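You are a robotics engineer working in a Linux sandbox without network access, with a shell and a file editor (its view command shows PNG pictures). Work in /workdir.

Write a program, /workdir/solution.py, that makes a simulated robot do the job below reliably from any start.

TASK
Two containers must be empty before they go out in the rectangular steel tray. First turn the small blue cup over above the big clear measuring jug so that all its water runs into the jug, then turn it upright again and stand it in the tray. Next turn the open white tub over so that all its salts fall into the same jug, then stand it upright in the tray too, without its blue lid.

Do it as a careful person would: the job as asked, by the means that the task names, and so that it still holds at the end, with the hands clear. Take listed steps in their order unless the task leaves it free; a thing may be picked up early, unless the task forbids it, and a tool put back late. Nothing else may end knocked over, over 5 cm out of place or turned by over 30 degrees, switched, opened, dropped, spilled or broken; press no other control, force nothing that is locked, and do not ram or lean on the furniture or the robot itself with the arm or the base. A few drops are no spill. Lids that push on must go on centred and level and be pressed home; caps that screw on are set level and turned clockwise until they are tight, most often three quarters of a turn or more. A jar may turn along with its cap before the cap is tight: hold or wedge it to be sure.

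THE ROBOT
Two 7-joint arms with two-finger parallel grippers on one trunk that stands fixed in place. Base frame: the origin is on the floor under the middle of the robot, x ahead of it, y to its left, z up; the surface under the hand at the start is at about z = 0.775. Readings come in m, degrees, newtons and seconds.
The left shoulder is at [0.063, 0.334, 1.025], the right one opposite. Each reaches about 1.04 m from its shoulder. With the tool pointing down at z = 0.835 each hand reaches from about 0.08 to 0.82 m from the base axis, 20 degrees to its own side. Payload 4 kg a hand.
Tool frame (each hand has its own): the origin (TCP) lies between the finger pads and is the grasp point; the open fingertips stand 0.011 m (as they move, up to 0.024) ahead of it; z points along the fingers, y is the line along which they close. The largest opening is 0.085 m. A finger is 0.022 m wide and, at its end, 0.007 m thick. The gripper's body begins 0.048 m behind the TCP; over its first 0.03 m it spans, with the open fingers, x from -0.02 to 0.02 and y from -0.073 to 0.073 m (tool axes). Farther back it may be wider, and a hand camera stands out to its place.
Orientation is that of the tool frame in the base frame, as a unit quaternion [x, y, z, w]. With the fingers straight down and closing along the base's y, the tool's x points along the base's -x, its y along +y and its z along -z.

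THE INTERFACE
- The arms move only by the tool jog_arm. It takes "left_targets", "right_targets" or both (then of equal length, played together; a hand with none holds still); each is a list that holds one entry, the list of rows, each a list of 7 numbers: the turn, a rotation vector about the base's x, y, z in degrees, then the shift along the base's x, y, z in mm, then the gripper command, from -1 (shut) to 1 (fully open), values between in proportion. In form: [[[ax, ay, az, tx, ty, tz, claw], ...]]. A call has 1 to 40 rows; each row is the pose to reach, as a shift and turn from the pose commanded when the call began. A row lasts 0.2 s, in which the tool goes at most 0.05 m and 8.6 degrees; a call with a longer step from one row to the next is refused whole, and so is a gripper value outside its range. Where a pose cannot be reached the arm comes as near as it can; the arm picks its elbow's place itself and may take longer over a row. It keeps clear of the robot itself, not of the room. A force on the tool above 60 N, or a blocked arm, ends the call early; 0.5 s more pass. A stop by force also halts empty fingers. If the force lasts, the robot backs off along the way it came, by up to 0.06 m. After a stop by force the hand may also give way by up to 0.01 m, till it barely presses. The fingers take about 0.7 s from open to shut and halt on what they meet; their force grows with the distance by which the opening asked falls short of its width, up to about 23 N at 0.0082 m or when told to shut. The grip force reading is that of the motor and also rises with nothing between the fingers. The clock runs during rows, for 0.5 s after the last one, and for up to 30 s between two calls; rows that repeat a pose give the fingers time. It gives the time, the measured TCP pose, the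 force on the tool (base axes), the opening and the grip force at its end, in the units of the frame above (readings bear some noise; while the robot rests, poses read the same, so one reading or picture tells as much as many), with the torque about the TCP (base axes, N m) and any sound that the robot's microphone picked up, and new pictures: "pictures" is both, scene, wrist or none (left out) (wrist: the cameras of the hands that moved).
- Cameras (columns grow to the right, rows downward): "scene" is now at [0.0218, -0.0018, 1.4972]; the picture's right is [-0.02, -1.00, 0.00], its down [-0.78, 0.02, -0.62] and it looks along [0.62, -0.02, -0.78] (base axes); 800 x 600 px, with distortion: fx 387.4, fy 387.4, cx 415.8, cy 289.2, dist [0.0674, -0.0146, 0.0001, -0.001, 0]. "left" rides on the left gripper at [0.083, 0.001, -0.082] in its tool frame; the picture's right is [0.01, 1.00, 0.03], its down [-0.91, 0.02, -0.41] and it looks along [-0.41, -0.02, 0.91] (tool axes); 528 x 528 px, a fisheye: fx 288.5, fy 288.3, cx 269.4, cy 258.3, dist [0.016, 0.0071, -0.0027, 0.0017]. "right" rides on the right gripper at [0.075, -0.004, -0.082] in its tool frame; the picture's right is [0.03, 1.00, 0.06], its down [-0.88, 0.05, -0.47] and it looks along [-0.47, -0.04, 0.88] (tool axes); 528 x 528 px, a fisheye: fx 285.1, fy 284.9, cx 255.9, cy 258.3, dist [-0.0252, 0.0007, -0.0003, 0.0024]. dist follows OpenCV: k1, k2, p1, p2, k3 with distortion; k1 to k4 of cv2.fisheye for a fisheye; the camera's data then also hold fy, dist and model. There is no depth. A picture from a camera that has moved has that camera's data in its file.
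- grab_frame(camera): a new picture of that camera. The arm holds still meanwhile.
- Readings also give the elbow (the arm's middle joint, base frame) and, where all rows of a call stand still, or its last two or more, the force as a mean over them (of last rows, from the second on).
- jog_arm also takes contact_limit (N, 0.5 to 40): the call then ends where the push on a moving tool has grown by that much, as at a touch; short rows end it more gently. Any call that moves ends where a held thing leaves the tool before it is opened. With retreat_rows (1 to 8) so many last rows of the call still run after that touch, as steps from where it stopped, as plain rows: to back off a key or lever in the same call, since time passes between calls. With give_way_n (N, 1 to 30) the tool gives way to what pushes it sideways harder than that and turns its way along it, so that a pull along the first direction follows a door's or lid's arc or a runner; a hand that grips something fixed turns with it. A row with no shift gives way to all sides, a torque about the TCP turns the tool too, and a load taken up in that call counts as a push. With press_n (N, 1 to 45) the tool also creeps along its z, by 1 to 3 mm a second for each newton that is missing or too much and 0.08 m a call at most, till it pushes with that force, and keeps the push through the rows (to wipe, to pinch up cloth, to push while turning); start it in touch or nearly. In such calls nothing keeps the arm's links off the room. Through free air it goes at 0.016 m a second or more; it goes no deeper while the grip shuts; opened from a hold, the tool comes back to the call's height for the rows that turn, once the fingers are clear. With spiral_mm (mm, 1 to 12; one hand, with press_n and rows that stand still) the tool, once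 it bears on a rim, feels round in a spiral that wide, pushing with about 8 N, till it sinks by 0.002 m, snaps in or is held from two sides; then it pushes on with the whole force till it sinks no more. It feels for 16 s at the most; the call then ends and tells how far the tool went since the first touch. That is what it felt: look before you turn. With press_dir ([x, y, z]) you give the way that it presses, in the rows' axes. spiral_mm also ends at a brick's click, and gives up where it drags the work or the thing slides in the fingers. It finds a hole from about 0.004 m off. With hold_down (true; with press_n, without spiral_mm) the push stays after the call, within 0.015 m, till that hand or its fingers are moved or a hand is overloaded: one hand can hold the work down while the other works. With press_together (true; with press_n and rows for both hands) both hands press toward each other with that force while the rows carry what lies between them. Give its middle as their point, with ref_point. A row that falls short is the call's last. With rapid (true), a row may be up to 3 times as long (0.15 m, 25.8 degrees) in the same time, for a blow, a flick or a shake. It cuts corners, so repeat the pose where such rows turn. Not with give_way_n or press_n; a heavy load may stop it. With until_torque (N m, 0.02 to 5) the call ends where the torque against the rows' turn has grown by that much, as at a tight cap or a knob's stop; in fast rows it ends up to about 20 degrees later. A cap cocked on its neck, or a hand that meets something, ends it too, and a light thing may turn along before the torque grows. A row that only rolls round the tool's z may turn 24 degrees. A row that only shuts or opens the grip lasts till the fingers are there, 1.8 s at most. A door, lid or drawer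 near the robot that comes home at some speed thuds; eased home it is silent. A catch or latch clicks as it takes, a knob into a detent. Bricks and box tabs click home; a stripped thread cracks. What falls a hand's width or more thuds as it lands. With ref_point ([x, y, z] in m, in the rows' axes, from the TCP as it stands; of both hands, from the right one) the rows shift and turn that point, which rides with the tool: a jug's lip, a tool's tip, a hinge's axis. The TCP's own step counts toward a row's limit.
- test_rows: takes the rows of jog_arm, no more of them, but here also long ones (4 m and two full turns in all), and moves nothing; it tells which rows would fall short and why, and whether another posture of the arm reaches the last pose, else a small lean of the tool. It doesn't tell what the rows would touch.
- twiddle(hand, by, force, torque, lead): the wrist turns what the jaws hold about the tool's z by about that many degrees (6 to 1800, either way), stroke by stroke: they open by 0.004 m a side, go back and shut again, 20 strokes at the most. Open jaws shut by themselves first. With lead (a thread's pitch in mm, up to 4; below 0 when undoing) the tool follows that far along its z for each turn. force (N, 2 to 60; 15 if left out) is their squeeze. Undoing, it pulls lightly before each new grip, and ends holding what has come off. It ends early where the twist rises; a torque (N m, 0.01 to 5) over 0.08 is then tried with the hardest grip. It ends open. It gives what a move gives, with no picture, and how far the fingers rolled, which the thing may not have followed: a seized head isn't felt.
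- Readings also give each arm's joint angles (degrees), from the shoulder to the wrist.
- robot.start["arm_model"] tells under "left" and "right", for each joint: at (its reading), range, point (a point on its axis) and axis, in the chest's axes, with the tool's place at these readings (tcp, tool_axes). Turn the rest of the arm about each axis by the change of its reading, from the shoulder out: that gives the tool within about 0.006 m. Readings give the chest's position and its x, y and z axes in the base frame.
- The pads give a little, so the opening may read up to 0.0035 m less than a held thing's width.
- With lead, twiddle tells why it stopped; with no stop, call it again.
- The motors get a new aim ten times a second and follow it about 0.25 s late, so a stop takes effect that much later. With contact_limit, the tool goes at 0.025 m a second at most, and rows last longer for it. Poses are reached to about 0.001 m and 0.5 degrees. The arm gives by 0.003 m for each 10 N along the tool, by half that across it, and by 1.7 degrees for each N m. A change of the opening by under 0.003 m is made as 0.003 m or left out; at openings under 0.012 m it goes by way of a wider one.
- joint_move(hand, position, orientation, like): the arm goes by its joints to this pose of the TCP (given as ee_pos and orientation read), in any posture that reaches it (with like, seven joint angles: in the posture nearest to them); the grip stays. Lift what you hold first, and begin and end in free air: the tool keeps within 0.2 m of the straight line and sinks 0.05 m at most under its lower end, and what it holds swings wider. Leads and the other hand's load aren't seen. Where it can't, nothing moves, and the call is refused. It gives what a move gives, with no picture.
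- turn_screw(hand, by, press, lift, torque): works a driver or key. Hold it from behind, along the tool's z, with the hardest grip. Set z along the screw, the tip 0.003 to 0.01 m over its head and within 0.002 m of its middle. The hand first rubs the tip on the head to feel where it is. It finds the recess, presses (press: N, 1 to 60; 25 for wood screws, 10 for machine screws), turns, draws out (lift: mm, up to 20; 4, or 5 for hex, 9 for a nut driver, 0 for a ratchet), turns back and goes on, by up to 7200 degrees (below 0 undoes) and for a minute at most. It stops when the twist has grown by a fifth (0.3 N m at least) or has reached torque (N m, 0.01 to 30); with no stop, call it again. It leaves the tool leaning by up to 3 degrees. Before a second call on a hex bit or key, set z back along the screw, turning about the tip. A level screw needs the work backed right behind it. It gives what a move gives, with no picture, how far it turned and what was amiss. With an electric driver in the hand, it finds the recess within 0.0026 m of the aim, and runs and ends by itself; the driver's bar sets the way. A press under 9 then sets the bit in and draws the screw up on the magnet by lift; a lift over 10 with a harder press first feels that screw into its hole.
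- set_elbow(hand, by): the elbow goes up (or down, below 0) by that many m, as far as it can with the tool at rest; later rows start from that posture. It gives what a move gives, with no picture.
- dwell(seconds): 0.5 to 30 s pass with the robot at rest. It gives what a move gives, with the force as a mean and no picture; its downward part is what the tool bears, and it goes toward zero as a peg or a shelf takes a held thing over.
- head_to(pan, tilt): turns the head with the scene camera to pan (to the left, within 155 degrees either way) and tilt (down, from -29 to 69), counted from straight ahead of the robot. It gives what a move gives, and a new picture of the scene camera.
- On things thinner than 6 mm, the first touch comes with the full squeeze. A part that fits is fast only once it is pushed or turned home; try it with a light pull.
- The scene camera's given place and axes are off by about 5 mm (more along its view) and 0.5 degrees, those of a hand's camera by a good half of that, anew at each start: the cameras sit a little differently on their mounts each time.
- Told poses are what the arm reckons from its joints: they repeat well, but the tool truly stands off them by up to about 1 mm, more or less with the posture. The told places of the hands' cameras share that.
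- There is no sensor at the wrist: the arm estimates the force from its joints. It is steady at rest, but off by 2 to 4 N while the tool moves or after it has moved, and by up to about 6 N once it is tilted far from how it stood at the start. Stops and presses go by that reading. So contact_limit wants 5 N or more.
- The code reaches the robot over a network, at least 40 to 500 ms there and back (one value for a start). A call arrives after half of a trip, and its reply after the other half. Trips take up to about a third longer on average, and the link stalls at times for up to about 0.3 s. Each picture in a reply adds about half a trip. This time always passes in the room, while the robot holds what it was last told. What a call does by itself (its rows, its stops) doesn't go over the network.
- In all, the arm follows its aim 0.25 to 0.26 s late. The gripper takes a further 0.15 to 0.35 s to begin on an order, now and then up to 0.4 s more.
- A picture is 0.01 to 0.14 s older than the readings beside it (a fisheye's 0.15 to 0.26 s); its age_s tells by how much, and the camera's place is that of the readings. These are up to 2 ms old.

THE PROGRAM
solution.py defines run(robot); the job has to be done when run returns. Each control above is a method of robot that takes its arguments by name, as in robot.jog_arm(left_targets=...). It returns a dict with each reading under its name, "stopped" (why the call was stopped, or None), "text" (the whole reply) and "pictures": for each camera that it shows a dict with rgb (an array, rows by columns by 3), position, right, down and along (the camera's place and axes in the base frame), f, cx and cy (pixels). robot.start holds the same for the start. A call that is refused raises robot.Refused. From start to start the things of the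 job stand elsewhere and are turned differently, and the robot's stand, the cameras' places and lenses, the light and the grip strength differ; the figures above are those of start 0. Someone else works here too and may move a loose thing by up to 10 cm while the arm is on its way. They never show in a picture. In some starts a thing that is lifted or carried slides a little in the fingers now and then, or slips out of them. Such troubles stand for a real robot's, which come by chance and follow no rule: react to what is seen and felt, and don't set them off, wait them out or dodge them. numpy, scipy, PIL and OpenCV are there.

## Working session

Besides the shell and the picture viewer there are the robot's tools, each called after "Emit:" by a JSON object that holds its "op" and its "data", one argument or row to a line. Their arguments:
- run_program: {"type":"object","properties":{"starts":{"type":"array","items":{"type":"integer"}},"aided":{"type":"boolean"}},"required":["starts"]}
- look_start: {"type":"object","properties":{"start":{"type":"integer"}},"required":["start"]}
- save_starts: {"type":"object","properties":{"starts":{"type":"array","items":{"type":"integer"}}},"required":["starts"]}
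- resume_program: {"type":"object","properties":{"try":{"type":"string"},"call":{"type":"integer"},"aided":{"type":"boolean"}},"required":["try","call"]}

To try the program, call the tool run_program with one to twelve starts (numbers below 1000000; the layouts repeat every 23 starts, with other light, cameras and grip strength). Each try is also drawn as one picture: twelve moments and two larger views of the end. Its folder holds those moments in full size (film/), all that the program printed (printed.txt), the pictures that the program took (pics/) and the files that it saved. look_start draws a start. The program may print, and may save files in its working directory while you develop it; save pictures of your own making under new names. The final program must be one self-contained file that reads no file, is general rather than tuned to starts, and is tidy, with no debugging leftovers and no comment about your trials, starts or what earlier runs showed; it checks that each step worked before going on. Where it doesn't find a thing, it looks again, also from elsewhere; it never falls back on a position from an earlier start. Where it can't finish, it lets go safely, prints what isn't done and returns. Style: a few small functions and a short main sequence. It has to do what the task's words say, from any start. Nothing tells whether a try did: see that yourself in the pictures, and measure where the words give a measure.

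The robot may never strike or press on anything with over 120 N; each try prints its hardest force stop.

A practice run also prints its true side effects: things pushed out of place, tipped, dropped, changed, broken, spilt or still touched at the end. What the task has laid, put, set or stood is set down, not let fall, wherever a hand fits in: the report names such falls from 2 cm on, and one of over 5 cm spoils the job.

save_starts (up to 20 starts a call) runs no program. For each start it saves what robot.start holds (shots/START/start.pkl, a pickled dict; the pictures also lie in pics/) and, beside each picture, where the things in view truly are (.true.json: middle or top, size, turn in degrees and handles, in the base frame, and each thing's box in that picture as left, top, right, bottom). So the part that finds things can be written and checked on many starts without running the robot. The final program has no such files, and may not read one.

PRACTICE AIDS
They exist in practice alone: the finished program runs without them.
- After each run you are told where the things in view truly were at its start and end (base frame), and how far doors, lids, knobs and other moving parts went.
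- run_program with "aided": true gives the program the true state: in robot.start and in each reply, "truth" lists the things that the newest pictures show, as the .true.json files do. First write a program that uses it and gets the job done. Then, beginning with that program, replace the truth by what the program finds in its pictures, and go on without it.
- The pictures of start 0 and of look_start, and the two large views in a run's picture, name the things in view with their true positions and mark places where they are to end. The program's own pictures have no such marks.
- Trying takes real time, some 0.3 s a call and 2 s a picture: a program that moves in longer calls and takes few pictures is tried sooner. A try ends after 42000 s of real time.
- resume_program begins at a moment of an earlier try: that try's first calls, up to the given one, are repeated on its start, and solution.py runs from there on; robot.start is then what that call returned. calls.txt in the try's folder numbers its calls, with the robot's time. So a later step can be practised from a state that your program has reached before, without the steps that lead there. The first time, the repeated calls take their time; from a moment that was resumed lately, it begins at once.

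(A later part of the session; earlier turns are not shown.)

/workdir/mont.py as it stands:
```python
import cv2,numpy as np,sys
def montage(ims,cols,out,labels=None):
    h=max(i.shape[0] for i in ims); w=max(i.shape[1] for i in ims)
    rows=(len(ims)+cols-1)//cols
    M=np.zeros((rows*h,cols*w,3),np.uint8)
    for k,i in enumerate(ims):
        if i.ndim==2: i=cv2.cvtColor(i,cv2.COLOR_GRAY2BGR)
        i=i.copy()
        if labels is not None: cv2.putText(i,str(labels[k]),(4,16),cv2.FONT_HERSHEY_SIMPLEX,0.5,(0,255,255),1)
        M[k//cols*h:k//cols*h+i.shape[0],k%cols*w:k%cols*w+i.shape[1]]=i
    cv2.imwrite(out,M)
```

View /workdir/v/a.png

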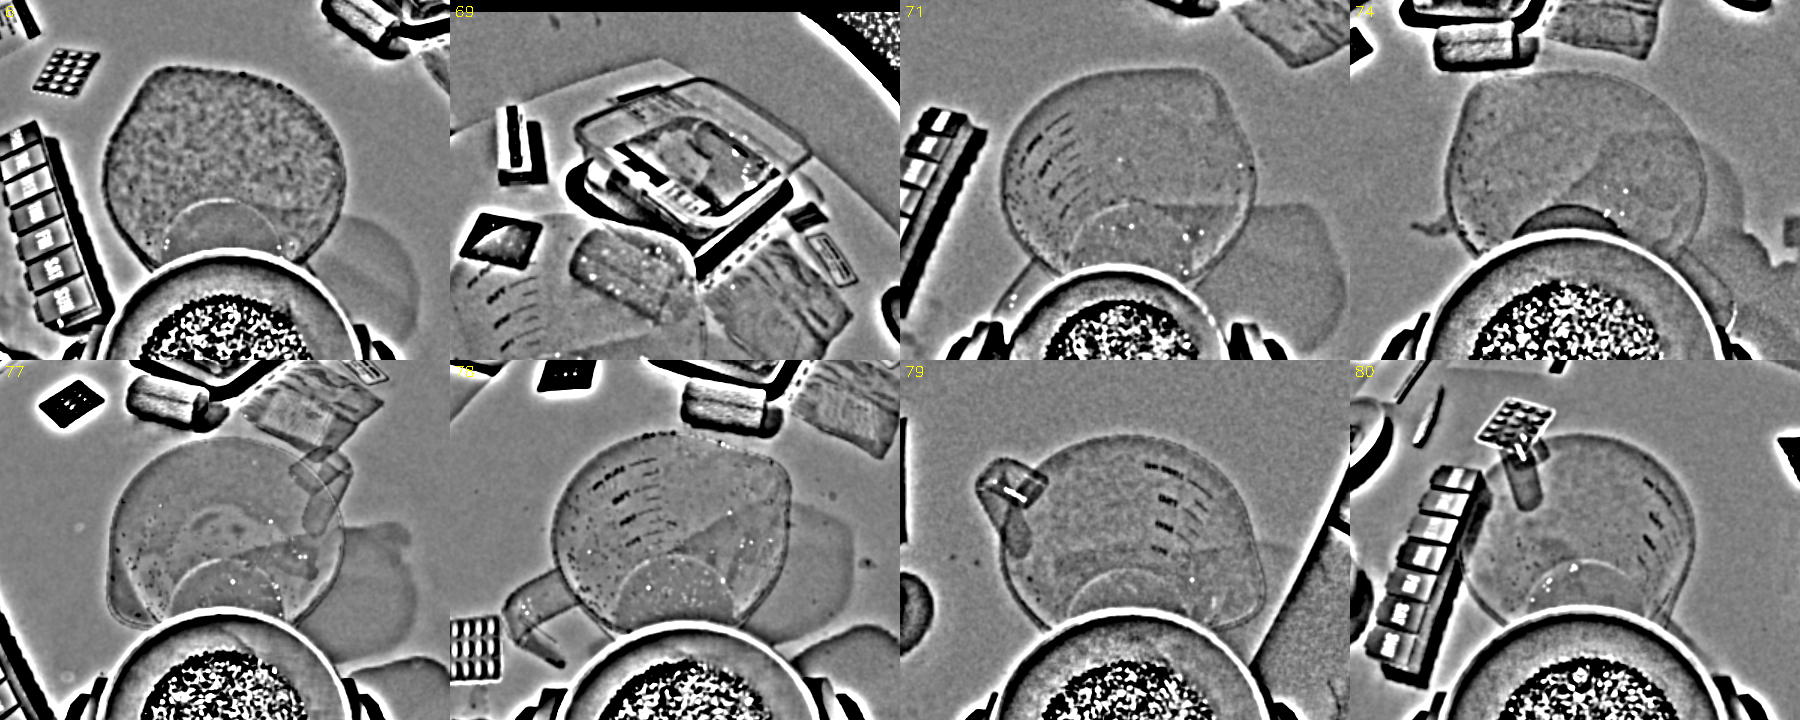

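```bash
cd /workdir && cat main.py
```

```text
"""Empty the blue cup, then the salts tub, into the jug and stand both in the steel tray.

A thing is known by its rim, as the array (x, y, z, scale, yaw), and is found by matching
the rim's outline to the edges in pictures of the hand cameras. Poses are 4 x 4 matrices;
lengths are in metres and angles in degrees.
"""
from collections import namedtuple
from contextlib import suppress
from functools import cache
from itertools import product
from operator import itemgetter

import cv2
import numpy as np
from scipy.fft import fft2, ifft2
from scipy.optimize import minimize
from scipy.spatial.transform import Rotation
from scipy.special import cosdg, sindg

# A rim at scale 1: half length, half width, corner radius, height, how far inside it its
# visible edges run, and the least match that counts as seeing it.
Shape = namedtuple("Shape", "length width radius height insets seen")
SHAPE = {
    "cup": Shape(0.0228, 0.0228, 0.0228, 0.045, [0], 0.28),
    "tub": Shape(0.037, 0.037, 0.037, 0.0595, [0.0025], 0.18),
    "jug": Shape(0.063, 0.063, 0.063, 0.153, [0], 0.08),
    "tray": Shape(0.1051, 0.0576, 0.0236, 0.042, [0, 0.005], 0.1),
}
# A container: how far ahead of the TCP and above it the rim's middle is held, by how much
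# it is squeezed, its place along the tray, and the part of its radius where contents show.
Hold = namedtuple("Hold", "ahead above squeeze slot contents")
HOLD = {
    "cup": Hold(0.01, 0.008, 0.0075, 0.052, (0.6, 0.8)),
    "tub": Hold(0.002, 0.014, 0.014, 0.035, (0.1, 0.5)),
}
# Work at a thing: the place along it, and the ways to choose from. A way is a list of poses,
# counted from that place and heading along x; the first two are for looking.
Step = namedtuple("Step", "kind along ways")

TABLE_HEIGHT, TRAY_FLOOR = 0.775, 0.004  # at scale 1
SIDE = {"right": -1, "left": 1}
OPEN = 0.085
PITCH = 45  # of the fingers below level while a container is upright
OVER = 150  # how far a container is turned over
UP = np.array([0.0, 0.0, 1.0])


class Trouble(Exception):
    """A step did not work."""


# ---------------------------------------------------------------- geometry

def apart(a, b):
    """Distance as seen from above."""
    return np.hypot(a[..., 0] - b[..., 0], a[..., 1] - b[..., 1])


def turn(axes, degrees):
    return Rotation.from_euler(axes, degrees, degrees=True).as_matrix()


def pose(position, rotation=np.eye(3)):
    return np.vstack([np.column_stack([rotation, position]), [0, 0, 0, 1]])


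def aim(yaw, pitch=PITCH, roll=0):
    """Tool axes with the fingers heading for yaw, pitch below level, the camera on top."""
    return turn("ZYZ", [yaw, 90 + pitch, 180 + roll])


def heading(vector):
    return np.degrees(np.arctan2(vector[1], vector[0]))


def carried(frame, points):
    return points @ frame[:3, :3].T + frame[:3, 3]


def raised(frame, z):
    return pose(max(z - frame[2, 3], 0) * UP) @ frame


def change(a, b):
    """Turn (degrees) and shift from pose a to pose b."""
    spin = Rotation.from_matrix(b[:3, :3] @ a[:3, :3].T)
    return spin.as_rotvec(degrees=True), b[:3, 3] - a[:3, 3]


def glide(poses, step):
    """The way through these poses in short steps, without the first pose."""
    for a, b in zip(poses, poses[1:]):
        spin, shift = change(a, b)
        n = 1 + int(max(np.linalg.norm(shift) / step, np.linalg.norm(spin) / 8))
        for t in np.arange(1, n + 1) / n:
            turned = Rotation.from_rotvec(t * spin, degrees=True).as_matrix()
            yield pose(a[:3, 3] + t * shift, turned @ a[:3, :3])


def shoulder(hand):
    return np.array([0.063, 0.334 * SIDE[hand], 1.025])


def hand_balls(opening):
    """Balls (x, y, z, radius) that cover fingers, camera and, last, the wrist."""
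    f = opening / 2
    half = np.array([
        (0, f + 0.002, 0.008, 0.012), (0, f + 0.005, -0.012, 0.012),
        (0, f + 0.017, -0.03, 0.016), (0, 0.055, -0.055, 0.019), (0, 0.055, -0.075, 0.019),
        (0, 0.02, -0.06, 0.021), (-0.036, 0.012, -0.1, 0.021), (0.083, 0, -0.1, 0.024),
        (0.055, 0.03, -0.157, 0.022), (0, 0, -0.115, 0.04), (0, 0, -0.16, 0.042),
        (0, 0, -0.21, 0.042), (0, 0, -0.26, 0.045), (0, 0, -0.31, 0.05)])
    return np.vstack([half, half * [1, -1, 1, 1]])


@cache
def outline(kind, inset, n):
    """Evenly spaced points of a rim at scale 1, as complex numbers."""
    a, b, r = np.subtract(SHAPE[kind][:3], inset)
    t = (np.arange(401) + 0.5) * np.pi / 200
    p = r * np.exp(1j * t) + (a - r) * np.sign(np.cos(t)) + 1j * (b - r) * np.sign(np.sin(t))
    run = np.append(0, np.cumsum(abs(np.diff(p))))
    return np.interp(np.arange(n) * run[-1] / n, run, p)


def rim(kind, thing, inset=0, n=120):
    p = outline(kind, inset, n) * thing[3] * np.exp(1j * np.radians(thing[4]))
    return thing[:3] + np.column_stack([p.real, p.imag, np.zeros(n)])


# ------------------------------------------------------------------ vision

def project(view, points):
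    """Pixels of points in the picture of a hand's fisheye camera."""
    offset = points - view["position"]
    x, y, z = (offset @ view[axis] for axis in ("right", "down", "along"))
    r = np.hypot(x, y) + 1e-12
    angle = np.arctan2(r, z)
    gain = angle * np.polyval([*view["dist"][::-1], 1], angle ** 2) / r
    return np.stack([view["f"] * gain * x + view["cx"], view["fy"] * gain * y + view["cy"]], -1)


def sample(image, pixels):
    return cv2.remap(image, pixels.astype(np.float32), None, cv2.INTER_LINEAR)


def blurred(image, blur):
    return cv2.GaussianBlur(image.astype(np.float32), (0, 0), blur)


def slopes(image):
    return np.dstack([cv2.Sobel(image, -1, 1, 0), cv2.Sobel(image, -1, 0, 1)])


def mount_error(views):
    """How far a camera sits from its told place (tool axes), by where it shows the edges
    of the open fingers and of the palm."""
    greys = [blurred(view["rgb"].mean(2), 1.1) for view in views]
    slope = slopes(blurred(np.max([grey / np.percentile(grey, 90) for grey in greys], 0), 0.5))
    pad = [(-10.1, 41.9, -19.5), (-12.7, 43.3, 12.5), (7, 43, 12.5), (7, 50, 12.5)]
    lines = [*zip(pad, pad[1:]), ((-1.9, 11, -42.4), (-1.9, 19, -42.4))]
    error = np.zeros(3)
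    for step in (0.001, 0.0002):
        errors, score = error + step * np.mgrid[-11:12, -11:12, -11:12].reshape(3, -1).T, 0
        for side, (a, b) in product((1, -1), lines):
            line = np.linspace(a, b, 10)[1:-1] * [1, side, 1] / 1000
            pixels = project(views[0], carried(views[0]["tool"], line - errors[:, None]))
            u, v = pixels[0, -1] - pixels[0, 0]
            score = score + side * (sample(slope, pixels) @ [v, -u]).mean(1) / np.hypot(u, v)
        error = errors[score.argmax()]
    return error


def unhidden(view, balls):
    """1 for the pixels that none of the tool's balls covers, else 0."""
    clear = np.ones(view["rgb"].shape[:2], np.float32)
    for centre, radius in zip(carried(view["tool"], balls[:, :3]), balls[:, 3]):
        distance = np.linalg.norm(centre - view["position"])
        if (centre - view["position"]) @ view["along"] > 0.4 * distance > 0.016:
            size = int(view["f"] * radius / distance + 3)
            cv2.circle(clear, project(view, centre).astype(int).tolist(), size, 0, -1)
    return clear


def edge_map(image):
    """Slopes, scaled so that the strongest edge of each neighbourhood is nearly 1."""
    slope = slopes(image)
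    power = (slope ** 2).sum(2)
    local = cv2.dilate(power, np.ones((5, 5))) + 3 * np.median(power) + 1e-9
    return slope / np.sqrt(local)[..., None]


def with_edges(view, balls):
    """Add the edges of blueness, and those of brightness away from anything blue."""
    log = np.log(view["rgb"] + 0.25 * np.median(view["rgb"]) + 1)
    blue = blurred(log[..., 2] - log[..., 0], 1.2)
    plain = cv2.dilate(blue, np.ones((9, 9)))[..., None] < np.median(blue) + 0.33
    clear = unhidden(view, balls)
    return dict(view, blue=np.dstack([edge_map(-blue), clear]),
                grey=np.dstack([edge_map(blurred(log.mean(2), 0.8)) * plain, clear]))


def edges_at(view, kind, points):
    """Pixels, edges and weights (near and unhidden counts most) of a grid of points."""
    pixels = project(view, points)
    edge = sample(view["blue" if kind == "cup" else "grey"], pixels)
    return pixels, edge[..., :2], edge[..., 2] / ((points - view["position"]) ** 2).sum(-1)


def level_grid(middle, n, step):
    x, y = (np.mgrid[:n, :n] - n // 2) * step
    return np.dstack([x, y, 0 * x]) + middle


def plan_view(views, kind, grid):
    """Edges on a level grid, as complex numbers whose angle is twice the edge's."""
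    total, weights = 0, 1
    for view in views:
        pixels, edge, weight = edges_at(view, kind, grid)
        a, b = ((edge * d).sum(2) for d in np.gradient(pixels, axis=(0, 1)))
        total = total + weight * (edge ** 2).sum(2) * (a + 1j * b) ** 2 / (a * a + b * b + 1e-9)
        weights = weights + weight
    return (total / weights).astype(np.complex64)


def table_height(views):
    """The level on which the edges of all pictures agree best."""
    def agreement(z):
        return (abs(plan_view(views, None, level_grid([0.65, 0, z], 200, 0.005))) ** 3).sum()
    z = max(np.arange(0.62, 0.9, 0.008), key=agreement)
    return max(z + np.arange(-0.006, 0.007, 0.002), key=agreement)


def rim_match(views, kind, thing):
    """For each point of a rim, how well edges run along it, best if darker inside."""
    total, weights = 0, 1
    points = np.array([rim(kind, thing, inset) for inset in SHAPE[kind].insets])
    for view in views:
        pixels, edge, weight = edges_at(view, kind, points)
        tangent = (np.roll(pixels, 1, 1) - np.roll(pixels, -1, 1)) @ [1, 1j]
        edge = (edge @ [1, 1j]) * abs(tangent) / (tangent + 1e-9)
        match = np.where(edge.imag < 0, 1, 0.4) * edge.imag ** 2 - edge.real ** 2
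        total, weights = total + weight * match, weights + weight
    return (total / weights).mean(0)


def fit(views, kind, thing, deep=False):
    """Settle a rim on the edges nearby (deep: in height too); gives its match and the thing."""
    steps = np.diag([0.002, 0.002, 0.003 * deep, 0, 2 * (kind == "tray")])
    steps = steps[steps.any(1)]
    simplex = np.vstack([np.zeros(len(steps)), np.eye(len(steps))])
    best = minimize(lambda u: -rim_match(views, kind, thing + u @ steps).mean(), simplex[0],
                    method="Nelder-Mead",
                    options=dict(initial_simplex=simplex, xatol=0.05, fatol=0.002))
    thing = thing + best.x @ steps
    arcs = rim_match(views, kind, thing).reshape(12, -1).mean(1)
    return np.sqrt(arcs.clip(0)).mean() ** 2, thing


def candidates(views, kind, guess, within):
    """The likeliest places within that distance of a guess, by correlation in plan view."""
    step = (within + SHAPE[kind].length) / 250
    grid = level_grid(guess[:3], 512, step)
    spectrum, scores = fft2(plan_view(views, kind, grid)), []
    yaws = guess[4] + (np.arange(-90, 90, 3) if kind == "tray" else np.zeros(1))
    for yaw in yaws:
        kernel = np.zeros_like(spectrum)
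        for inset in SHAPE[kind].insets:
            p = rim(kind, [0, 0, 0, guess[3] / step, yaw], inset, 400)[:, :2]
            across = -((np.roll(p, 1, 0) - np.roll(p, -1, 0)) @ [1, 1j]) ** 2
            np.add.at(kernel, tuple(np.rint(p.T).astype(int)), across / abs(across))
        scores.append(blurred(ifft2(spectrum * fft2(kernel).conj()).real, 1.2))
    best, which = np.max(scores, 0), np.argmax(scores, 0)
    best[apart(grid, guess) > within] = -np.inf
    for _ in range(6):
        peak = np.unravel_index(best.argmax(), best.shape)
        best[apart(grid, grid[peak]) < 8 * step] = -np.inf
        yield np.array([*grid[peak], guess[3], yaws[which[peak]]])


def search(views, kind, guess, within, deep=False):
    """The thing as it is seen within that distance of a guess, or None."""
    levels = (-0.008, -0.003, 0.002, 0.007) if deep else (0,)
    places = [place for z in levels
              for place in candidates(views, kind, guess + [0, 0, z, 0, 0], within)]
    fits = [fit(views, kind, place, deep) for place in [guess, *places]]
    match, thing = max(fits, key=itemgetter(0))
    return thing if match > SHAPE[kind].seen else None


def contents(view, kind, thing):
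    """How strongly grains or a waterline show in a container seen from straight above."""
    grey = blurred(view["rgb"].mean(2) + 1, 1)
    rings = [rim(kind, thing * [1, 1, 1, part, 1]) for part in np.linspace(*HOLD[kind].contents)]
    detail = sample(abs(grey / blurred(grey, 3) - 1), project(view, np.array(rings)))
    return np.median(detail, 1).max()


# --------------------------------------------------------------- the robot

class Cell:
    """The robot's working hand, its last readings and what it knows of the table."""

    def __init__(self, robot):
        self.robot, self.now = robot, robot.start
        self.hand, self.asked = "left", OPEN
        self.held = self.grasp = None  # the container, and its rim's middle in the tool frame
        self.table = self.scale = None
        self.mounts, self.things, self.emptied = {}, {}, []

    @property
    def tool(self):
        axes = Rotation.from_quat(self.now[self.hand + "_orientation"]).as_matrix()
        return pose(self.now[self.hand + "_ee_pos"], axes)

    @property
    def gripping(self):
        return self.held and self.now[self.hand + "_opening"] > self.asked + 0.001

    def rows(self, way):
        claw = np.clip(2 * self.asked / OPEN - 1, -1, 1)
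        changes = (change(self.tool, goal) for goal in way)
        rows = [np.r_[spin, 1000 * shift, claw].tolist() for spin, shift in changes]
        return {self.hand + "_targets": [rows]}

    def reaches(self, way):
        return f"{self.hand} hand would fall short" not in self.robot.test_rows(**self.rows(way))

    def move(self, *goals, step=0.03):
        way = list(glide([self.tool, *goals, goals[-1]], step))
        for first in range(0, len(way), 40):
            self.now = self.robot.jog_arm(**self.rows(way[first:first + 40]))
            if self.now["stopped"]:
                raise Trouble(self.now["stopped"])

    def lower(self, goal, slack):
        """Go down till a touch, which must not come more than slack above the goal."""
        for _ in range(2):
            way = list(glide([self.tool, goal], 0.003))[:40]
            self.now = self.robot.jog_arm(contact_limit=6, **self.rows(way))
            if self.tool[2, 3] < goal[2, 3] + slack:
                return
        raise Trouble("something is in the way of the hand")

    def grip(self, opening):
        self.asked = min(opening, OPEN)
        self.move(self.tool)

    def park(self):
        side = SIDE[self.hand]
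        facing = Rotation.from_matrix(aim(-40 * side, 55)).as_quat().tolist()
        self.now = self.robot.joint_move(hand=self.hand, position=[0.42, 0.33 * side, 1.28],
                                         orientation=facing, like=[0, 0, 0, 90, 0, 45, 0])

    def look(self, *poses, past_load=True):
        """Views of the hand's camera from these poses; the first ones also calibrate it."""
        views = []
        for goal in poses:
            self.move(goal)
            picture = self.robot.grab_frame(camera=self.hand)["pictures"][self.hand]
            views.append(dict(picture, tool=self.tool))
        if self.hand not in self.mounts:
            self.mounts[self.hand] = mount_error(views)
        balls = hand_balls(self.now[self.hand + "_opening"])
        if self.held and past_load:
            balls = np.vstack([balls, [*self.grasp, SHAPE[self.held].radius * self.scale]])
        for view in views:
            view["position"] = view["position"] + view["tool"][:3, :3] @ self.mounts[self.hand]
        return [with_edges(view, balls) for view in views]


# ---------------------------------------------------------------- planning

def upright(grasp, *offsets):
    """Poses that put the rim's middle so far (back, up) from a place."""
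    return [pose([-back, 0, up] - aim(0) @ grasp, aim(0)) for back, up in offsets]


def turning_over(grasp, radius, height, side, steepest):
    """Poses that tip a container forward and to a side, its lip low over the jug's middle.
    The less steeply the fingers may point down on the way, the farther the arm reaches."""
    ahead, left, up = aim(0)
    for tilt in np.linspace(6, OVER, 25):
        forward = (sindg(steepest) - cosdg(tilt) * sindg(PITCH)) / (sindg(tilt) * cosdg(PITCH))
        forward = min(forward, 0.9)
        outward = forward * ahead + side * np.sqrt(1 - forward ** 2) * left
        x, y, z = sindg(tilt) * outward - cosdg(tilt) * up
        axes = aim(0, np.degrees(np.arcsin(z)), heading([-x, y]))
        lip = grasp + radius * outward
        stream = lip + 0.01 * (cosdg(tilt) * outward + sindg(tilt) * up)
        balls = np.vstack([hand_balls(2 * radius), [*lip, 0], [*lip - height * up, 0]])
        x, y, z = axes @ (balls[:, :3] - stream).T
        past_jug = (np.hypot(x, y) - balls[:, 3] - 0.11).clip(0)
        yield pose((0.012 + balls[:, 3] - z - 2 * past_jug).max() * UP - axes @ stream, axes)


def taking(kind, grasp):
    return Step(kind, 0, [upright(grasp, (0.02, 0.16), (0, 0.055), (0, 0))])


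def pouring(cell, kind, grasp):
    radius, height = SHAPE[kind].radius * cell.scale, SHAPE[kind].height * cell.scale
    looks = upright(grasp, (0.14, height + 0.05), (0.1, height + 0.02))
    return Step("jug", 0, [[*looks, *turning_over(grasp, radius, height, side, steepest)]
                           for steepest in (90, 60, 52, PITCH) for side in (1, -1)])


def setting_down(grasp, z):
    return [upright(grasp, (0.09, z + 0.14), (0.05, z + 0.07), (0, z + 0.06), (0, z - 0.004))]


def standing(cell, kind, grasp):
    """The cup goes to the tray's end nearer the jug, and the second container opposite."""
    others = [other for other in cell.emptied if other != kind and in_tray(cell, other)]
    end = -on_tray(cell, others[0])[0] if others else on_tray(cell, "jug")[0]
    z = cell.things[kind][2] - cell.things["tray"][2] + TRAY_FLOOR
    return Step("tray", np.copysign(HOLD[kind].slot, end), setting_down(grasp, z))


def on_tray(cell, kind):
    """Where a thing is along and across the tray, at scale 1."""
    tray = cell.things["tray"]
    return ((cell.things[kind] - tray)[:3] @ turn("Z", tray[4]))[:2] / cell.scale


def in_tray(cell, kind):
    return all(abs(on_tray(cell, kind)) + SHAPE[kind].radius < SHAPE["tray"][:2])


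def place_of(cell, step):
    thing = cell.things[step.kind]
    return thing[:3] + step.along * cell.scale * turn("Z", thing[4])[:, 0]


def strain(cell, hand, way, opening, spared):
    """Grows as a way nears the end of the arm's reach, the wall on the right or a thing."""
    balls = hand_balls(opening)
    centres = np.array([carried(frame, balls[:, :3]) for frame in way])
    reach = np.linalg.norm(centres[:, -1] - shoulder(hand), axis=1)
    room = [(0.725 - reach.max()) / 0.06, (reach.min() - 0.25) / 0.14,
            (centres[..., 1].min() + 0.58) / 0.1]
    for kind in SHAPE.keys() - spared:
        thing = cell.things[kind]
        beside = apart(centres[:, :, None], rim(kind, thing, n=40)).min(2)
        gap = np.hypot(beside, (centres[..., 2] - thing[2]).clip(0)) - balls[:, 3]
        room.append(gap.min() / (0.07 if kind == "jug" else 0.02))
    return sum(max(1 - part, 0) ** 2 + 10 * (part < 0) for part in room)


def options(cell, hand, kind, step):
    """The step's ways at all headings, each with its cost, the easiest first."""
    place, found = place_of(cell, step), []
    opening = OPEN if step.kind == kind else 2 * SHAPE[kind].radius * cell.scale
    for (rank, way), yaw in product(enumerate(step.ways), np.arange(-126, 31, 6) * SIDE[hand]):
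        way = pose([0, 0, 0], turn("Z", yaw)) @ way
        cost = 0.1 * (rank // 2) + ((yaw - heading(place - shoulder(hand))) / 100) ** 2
        cost += strain(cell, hand, pose(place) @ way, opening, {kind, step.kind})
        found.append((cost + 0.002 * yaw * SIDE[hand], way))
    return sorted(found, key=itemgetter(0))


def overhead(cell, goal):
    """The way to a goal, higher than the jug."""
    return [raised(frame, cell.things["jug"][2] + 0.085) for frame in (cell.tool, goal)] + [goal]


def set_out(cell, kind, step):
    """Go to the beginning of the easiest way that the arm can follow, and give that way."""
    place = pose(place_of(cell, step))
    for cost, way in options(cell, cell.hand, kind, step)[:40]:
        lead = overhead(cell, place @ way[0])
        if cost < 10 and cell.reaches([*lead, *place @ way[1:]]):
            cell.move(*lead)
            return way
    raise Trouble(f"the {cell.hand} hand can't get at the {step.kind}")


# ----------------------------------------------------------------- the job

def survey(cell, attempt):
    """Look over the table with both hands, from other places at each attempt."""
    views, shift = [], 0.04 * np.sin(attempt * np.array([1.3, 2.6, 0]))
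    stops = (0.58, 0.13, 25, 70), (0.62, 0.32, 10, 70), (0.34, 0.14, 45, 80), (0.33, 0.34, 25, 80)
    for cell.hand in SIDE:
        cell.park()
    for cell.hand, side in SIDE.items():
        views += cell.look(cell.tool, *(pose([x, side * y, 1.1] + shift, aim(-side * yaw, pitch))
                                        for x, y, yaw, pitch in stops))
        cell.park()
    cell.table = cell.table or table_height(views)
    cell.scale = cell.table / TABLE_HEIGHT
    for kind, shape in SHAPE.items():
        anywhere = np.array([0.55, 0, cell.table + shape.height * cell.scale, cell.scale, 0])
        thing = search(views, kind, anywhere, 0.58)
        if thing is None:
            raise Trouble(f"the {kind} is not seen standing on the table")
        cell.things[kind] = thing


def stays_put(cell, kind, viewpoint):
    """Find a thing again, in doubt also from elsewhere; true if it is where it was."""
    old = cell.things[kind]
    new = search(cell.look(viewpoint), kind, old, 0.13)
    if new is None or apart(new, old) > 0.012:
        high = raised(viewpoint, cell.things["jug"][2] + 0.12)
        around = [high @ pose([0.02, y, -0.06]) for y in (0.07, -0.07)]
        new = search(cell.look(high, *around, high)[1:], kind, old, 0.15)
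    if new is None:
        raise Trouble(f"the {kind} is no longer seen")
    if kind == "tray":
        for rider in filter(lambda other: in_tray(cell, other), cell.emptied):
            cell.things[rider][:2] += (new - old)[:2]
    cell.things[kind] = new
    return apart(new, old) <= 0.012


def approach(cell, kind, step):
    """Close in on a step's thing till it is seen to stay put; gives the rest of the way."""
    for _ in range(4):
        way = set_out(cell, kind, step)
        if all(stays_put(cell, step.kind, pose(place_of(cell, step)) @ way[i]) for i in (0, 1, 1)):
            return pose(place_of(cell, step)) @ way
    raise Trouble(f"the {step.kind} does not stay put")


def check_hold(cell):
    """See how the container sits in the fingers; gives how strongly contents show in it."""
    views = cell.look(cell.tool, past_load=False)
    guess = np.array([*carried(cell.tool, cell.grasp), cell.scale, 0])
    thing = search(views, cell.held, guess, 0.02, deep=True)
    if thing is None or not cell.gripping:
        raise Trouble(f"the {cell.held} does not sit in the fingers")
    cell.grasp = carried(np.linalg.inv(cell.tool), thing[:3])
    return contents(views[0], cell.held, thing)


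def take(cell, kind):
    """Pick a container up with the hand that has the easier work with it."""
    grasp = [HOLD[kind].ahead, 0, HOLD[kind].above] @ aim(0)
    steps = {4: taking(kind, grasp), 1: standing(cell, kind, grasp)}
    if kind not in cell.emptied:
        steps[2] = pouring(cell, kind, grasp)
    hand = min(SIDE, key=lambda hand: sum(weight * options(cell, hand, kind, step)[0][0]
                                          for weight, step in steps.items()))
    if hand != cell.hand:
        cell.park()
        cell.hand = hand
    *_, above, around = approach(cell, kind, steps[4])
    cell.move(above)
    cell.lower(around, 0.004)
    cell.grip(2 * SHAPE[kind].radius * cell.scale - HOLD[kind].squeeze)
    cell.held, cell.grasp = kind, grasp
    check_hold(cell)
    cell.things[kind][:3] = carried(cell.tool, cell.grasp)


def pour(cell, kind):
    """Turn the held container over above the jug, till it looks empty."""
    full = None
    for _ in range(3):
        _, start, *tipping = approach(cell, kind, pouring(cell, kind, cell.grasp))
        full = full or check_hold(cell)
        cell.move(start, tipping[0])
        cell.move(*tipping[1:])
        cell.robot.dwell(seconds=2)
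        cell.move(*tipping[::-1], start)
        if check_hold(cell) < 0.7 * full:
            cell.emptied.append(kind)
            return
    raise Trouble(f"the {kind} does not look empty")


def release(cell, above, down):
    """Lower the held container till it stands, and leave it there."""
    cell.move(above)
    planned = cell.grasp
    check_hold(cell)
    slid = pose(planned - cell.grasp)
    cell.move(above @ slid)
    cell.lower(down @ slid, 0.01)
    cell.things[cell.held][:3] = carried(cell.tool, cell.grasp)
    cell.grip(2 * SHAPE[cell.held].radius * cell.scale + 0.012)
    cell.held = None
    cell.move(above @ slid, step=0.015)
    cell.grip(OPEN)


def stand_in_tray(cell, kind):
    viewpoint, _, above, down = approach(cell, kind, standing(cell, kind, cell.grasp))
    release(cell, above, down)
    for placed in cell.emptied:
        stays_put(cell, placed, viewpoint)
        if not in_tray(cell, placed):
            raise Trouble(f"the {placed} does not stand in the tray")


def free_spot(cell):
    raise Trouble("no free spot")


def let_go(cell):
    """Get clear of everything; what is still held is stood on a free part of the table."""
    cell.held = None
    cell.grip(OPEN)
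    cell.move(raised(cell.tool, 1.1))


def run(robot):
    cell = Cell(robot)
    for attempt in range(1):
        try:
            survey(cell, attempt)
            for kind in ("cup", "tub"):
                if kind not in cell.emptied or not in_tray(cell, kind):
                    take(cell, kind)
                    if kind not in cell.emptied:
                        pour(cell, kind)
                    stand_in_tray(cell, kind)
            cell.move(raised(cell.tool, 1.1))
            cell.park()
            return
        except (Trouble, robot.Refused) as trouble:
            print(f"Attempt {attempt + 1} ended: {trouble}")
    print("Not done")
```

```bash
cd /workdir && cat devlog.py && cat nv.sh && cat dl.py && ls && ls runs | tail -20
```

```text
# ---- development logging (not part of the final program)
import pickle as _pk, time as _tm, traceback as _tb
_LOG=[]; _T={}; _C={}
_NAMES={'cup':'blue dosing cup','tub':'salts tub','jug':'measuring jug','tray':'dressing tray'}
def _note(*a):
    _C.setdefault('f',open('notes.txt','w')).write('%6.1f '%_C.get('clock',0)+' '.join(str(x) for x in a)+'\n') if 'f' not in _C else _C['f'].write('%6.1f '%_C.get('clock',0)+' '.join(str(x) for x in a)+'\n')
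    _C['f'].flush()
class _Proxy:
    def __init__(s,r): s._r=r; s.start=r.start; s.Refused=r.Refused; s._n=0; s._truth(r.start)
    def _truth(s,r):
        for t in (r.get('truth') or [])[::-1]:
            if t['name']!='dressing tray' or 'top' in t: _T[t['name']]=t
    def __getattr__(s,name):
        f=getattr(s._r,name)
        def call(**kw):
            s._n+=1; _C['n']=s._n
            r=f(**kw); s._truth(r); _C['clock']=r.get('clock',_C.get('clock',0))
            if name=='test_rows': _note('test',r['text'][:230].replace('\n',' | '))
            elif name!='grab_frame':
                h=_C['cell'].hand; snd=[l for l in r['text'].split('\n') if 'sound' in l or 'heard' in l]
                n=len(kw.get(h+'_targets',[[]])[0])
                _note('#%d'%s._n,name,h,n,r[h+'_ee_pos'],[int(q) for q in r[h+'_joint angles']],'E',np.round(r[h+'_elbow'],2).tolist(),r[h+'_opening'],r[h+'_grip_force'],r[h+'_contact_force'],(r['stopped'] or '')[:100],*snd)
            return r
        return call
def _true(kind):
    t=_T.get(_NAMES[kind])
    if not t: return None
    p=np.array(t.get('centre',t.get('top')),float)
    if kind=='jug': p-=0.016*_C['cell'].scale*turn('Z',t['yaw'])[:,0]
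    if kind!='tray': p[2]=t['foot_top_z'][1]
    return p,t.get('tilt',0)
_fit,_search,_look,_init,_contents,_options,_run=fit,search,Cell.look,Cell.__init__,contents,options,run
def fit(*a,**k):
    r=_fit(*a,**k); _C.setdefault('fits',[]).append(r); return r
def search(views,kind,guess,within,deep=False):
    _C['fits']=[]; r=_search(views,kind,guess,within,deep); F=_C['fits']
    q,b=max(F,key=itemgetter(0)); q2=max([f[0] for f in F if apart(f[1],b)>.012],default=0); t=_true(kind)
    _note('SEARCH',kind,'deep'*deep,[v['id'] for v in views],'%.2f/%.2f'%(q,q2),'NONE'*(r is None),b.round(3),'moved',(1000*(b-guess)[:3]).round(1),*(['err',(1000*(b[:3]-t[0])).round(1),'tilt',t[1]] if t else []))
    _LOG.append(('search',[v['id'] for v in views],kind,guess.copy(),within,deep,b.copy(),q,t))
    return r
def _lk(s,*p,**k):
    V=_look(s,*p,**k)
    for v in V:
        v['id']=_C['id']=_C.get('id',-1)+1
        w={a:b for a,b in v.items() if a not in('grey','blue','rgb')}
        w['png']=cv2.imencode('.png',v['rgb'])[1]; w['clear']=np.packbits(v['grey'][...,2]>0)
        _LOG.append(('view',w,s.hand,s.held,dict(_T)))
    return V
def _in(s,r): _init(s,r); _C['cell']=s
Cell.look,Cell.__init__=_lk,_in
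def contents(v,k,t):
    r=_contents(v,k,t); _note('CONTENTS',k,'%.4f'%r,'grasp',(1000*aim(0)@_C['cell'].grasp).round(1)); return r
def options(cell,hand,kind,step):
    r=_options(cell,hand,kind,step); _note('OPTIONS',hand,kind,step.kind,[('%.2f'%c,int(round(heading(w[0][:3,2])))) for c,w in r[:3]]); return r
def run(robot):
    try: _run(_Proxy(robot))
    except Exception: print(_tb.format_exc()[-900:])
    finally: _pk.dump(_LOG,open('log.pkl','wb'))
#!/bin/bash
# nv.sh run t0 t1 [pattern]
awk -v a=$2 -v b=$3 '$1>=a && $1<=b' runs/$1/notes.txt | grep -E "${4:-.}" | grep -vE ' (left|right) [12] \[|every row' | sed 's/jog_arm //; s/, /,/g; s/  */ /g; s/SEARCH //; s/\[ /[/g' | cut -c1-200
import pickle,glob,re
from main import *
class Log:
    def __init__(s,f):
        s.st=int(re.search(r'start(\d+)',f)[1]); L=pickle.load(open(f,'rb')); s.raw={e[1]['id']:e for e in L if e[0]=='view'}
        s.searches=[e[1:] for e in L if e[0]=='search']; s.c={}
    def view(s,i,mask=True):
        if (i,mask) not in s.c:
            w=dict(s.raw[i][1]); w['rgb']=cv2.imdecode(w['png'],1); v=with_edges(w,np.zeros((0,4)))
            if mask: v['grey'][...,2]=v['blue'][...,2]=np.unpackbits(w['clear']).reshape(528,528)
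            v['T']=s.raw[i][4]; v['held']=s.raw[i][3]; v['hand']=s.raw[i][2]; s.c[i,mask]=v
        return s.c[i,mask]
def runs(pat):
    for f in sorted(glob.glob('runs/%s/log.pkl'%pat)): yield Log(f)
def crop(v,t,half,n=200):
    im=sample(v['rgb'],project(v,level_grid(t[:3],n,2*half/n)))[...,::-1].astype(float)
    return (im*230/max(1,np.percentile(im,98))).clip(0,255).astype(np.uint8).copy()
def dots(im,kind,t,c,half,n=200,col=(0,0,255)):
    for p in (rim(kind,t)[::10]-c[:3])/half*n/2+n/2: cv2.circle(im,(int(round(p[1])),int(round(p[0]))),1,col,-1)
    return im
E.pkl
a.txt
b.txt
base.py
cam.py
data.py
devlog.py
dl.py
drops.py
exp2.py
exp3.py
exp4.py
gs.py
main.py
main_old.py
mont.py
nv.sh
pics
prep.py
runs
shots
solution.py
start0
t1.py
t10.py
t11.py
t12.py
t13.py
t14.py
t15.py
t2.py
t3.py
t4.py
t5.py
t6.py
t7.py
t8.py
t9.py
truth.py
v
vis.py
010_start29
010_start30
010_start33
010_start34
010_start36
010_start37
010_start38
010_start42
011_start6
011_start69
011_start7
011_start70
011_start71
011_start72
011_start73
011_start74
011_start77
011_start78
011_start79
011_start80
```

```bash
cd /workdir && ls runs/011_start69 runs/011_start69/film | head -50 && for d in runs/011_*; do echo $d $(stat -c %y $d/notes.txt | cut -c12-19) $(stat -c %y $d/calls.txt | cut -c12-19) $(ls -l --time-style=full-iso $d/pics | sed -n '2p;$p' | awk '{print substr($7,1,8)}') $(wc -l < $d/calls.txt); done; cat gs.py t11.py t14.py
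```

```text
runs/011_start69:
calls.txt
film
film.png
log.pkl
notes.txt
pics
printed.txt
solution.py

runs/011_start69/film:
00_0s.png
01_18s.png
02_30s.png
03_50s.png
04_68s.png
05_90s.png
06_109s.png
07_132s.png
08_159s.png
09_190s.png
10_212s.png
11_240s.png
runs/011_start6 21:43:02 00:00:00 00:00:00 00:00:00 125
runs/011_start69 22:24:21 00:00:00 00:00:00 00:00:00 138
runs/011_start7 20:28:32 00:00:00 00:00:00 00:00:00 49
runs/011_start70 20:43:59 00:00:00 00:00:00 00:00:00 84
runs/011_start71 22:33:24 00:00:00 00:00:00 00:00:00 133
runs/011_start72 20:19:04 00:00:00 00:00:00 00:00:00 37
runs/011_start73 20:30:24 00:00:00 00:00:00 00:00:00 49
runs/011_start74 21:05:37 00:00:00 00:00:00 00:00:00 126
runs/011_start77 22:21:53 00:00:00 00:00:00 00:00:00 122
runs/011_start78 22:20:28 00:00:00 00:00:00 00:00:00 117
runs/011_start79 22:05:05 00:00:00 00:00:00 00:00:00 134
runs/011_start80 22:20:26 00:00:00 00:00:00 00:00:00 135
import sys,glob,re
for f in sorted(glob.glob('runs/%s_start*/notes.txt'%sys.argv[1])):
    L=open(f).read().split('\n'); out=[];ez=9;gf=0
    for i,l in enumerate(L):
        m=re.search(r'E \[.*?, .*?, (.*?)\] (\S+) (\S+)',l)
        if m: ez=min(ez,float(m[1])); gf=float(m[3])
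        if 'deep' in l:
            q=re.search(r'(\d\.\d\d)/',l)[1]; e=re.search(r'err \[(.*?)\] tilt (\d+)',l)
            c=re.search(r'CONTENTS (\w+) (\S+) grasp \[(.*?)\]',L[i+1])
            out.append('%s q%s %dN'%(l.split()[2][0],q[1:],gf)+(' c%.3f z%.0f'%(float(c[2]),float(c[3].split()[2])) if c else '')+(' e%.0f t%s'%(float(e[1].split()[2]),e[2]) if e else ''))
    print(f.split('/')[1][9:],'elbow',ez,' | '.join(out).replace('c0.','c.'))
import sys
from dl import *
from mont import montage
ims=[];lab=[]
for L in runs('011_start*'):
    for ids,kind,guess,within,deep,b,q,t in L.searches:
        if deep and (kind=='cup' and L.st in (6,69,70,71,72,77,79) or kind=='tub' and L.st in (71,74,80,78,6)):
            v=L.view(ids[0]); h=SHAPE[kind].radius*1.4
            ims.append(dots(crop(v,b,h),kind,b,b,h)); lab.append('%d:%d'%(L.st,ids[0]))
montage(ims,9,'v/a.png',lab)
import sys
from dl import *
from mont import montage
ims=[];lab=[]
for L in runs(sys.argv[1]):
    kind=sys.argv[2]
    # last view before and first view after the pour, same pose
    S=[s for s in L.searches if s[4] and L.raw[s[0][0]][3]==kind]
    J=[s[5] for s in L.searches if s[1]=='jug'][-1]
    ids=[s[0][0] for s in S if apart(L.raw[s[0][0]][1]['tool'][:3,3],J)<.125]
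    if len(ids)<2: continue
    a,b=L.view(ids[-2]),L.view(ids[-1])
    if L.st==70: a=L.view(ids[0])
    yaw=heading(a['tool'][:3,2]); z=J[2]-.153*J[3]; c=a['position']+(J[:3]-a['position'])*1.3; c[2]=z
    g=-level_grid([0,0,0],420,.001)[20:360]@turn('Z',yaw).T+c
    A,B=[sample(np.log(blurred(v['rgb'].mean(2)+5,.7)),project(v,g)) for v in (a,b)]
    D=B-A; D-=blurred(D,6)
    ims.append(np.clip(128+1200*D,0,255).astype(np.uint8)); lab.append('%d'%L.st)
montage(ims,4,'v/a.png',lab)
```

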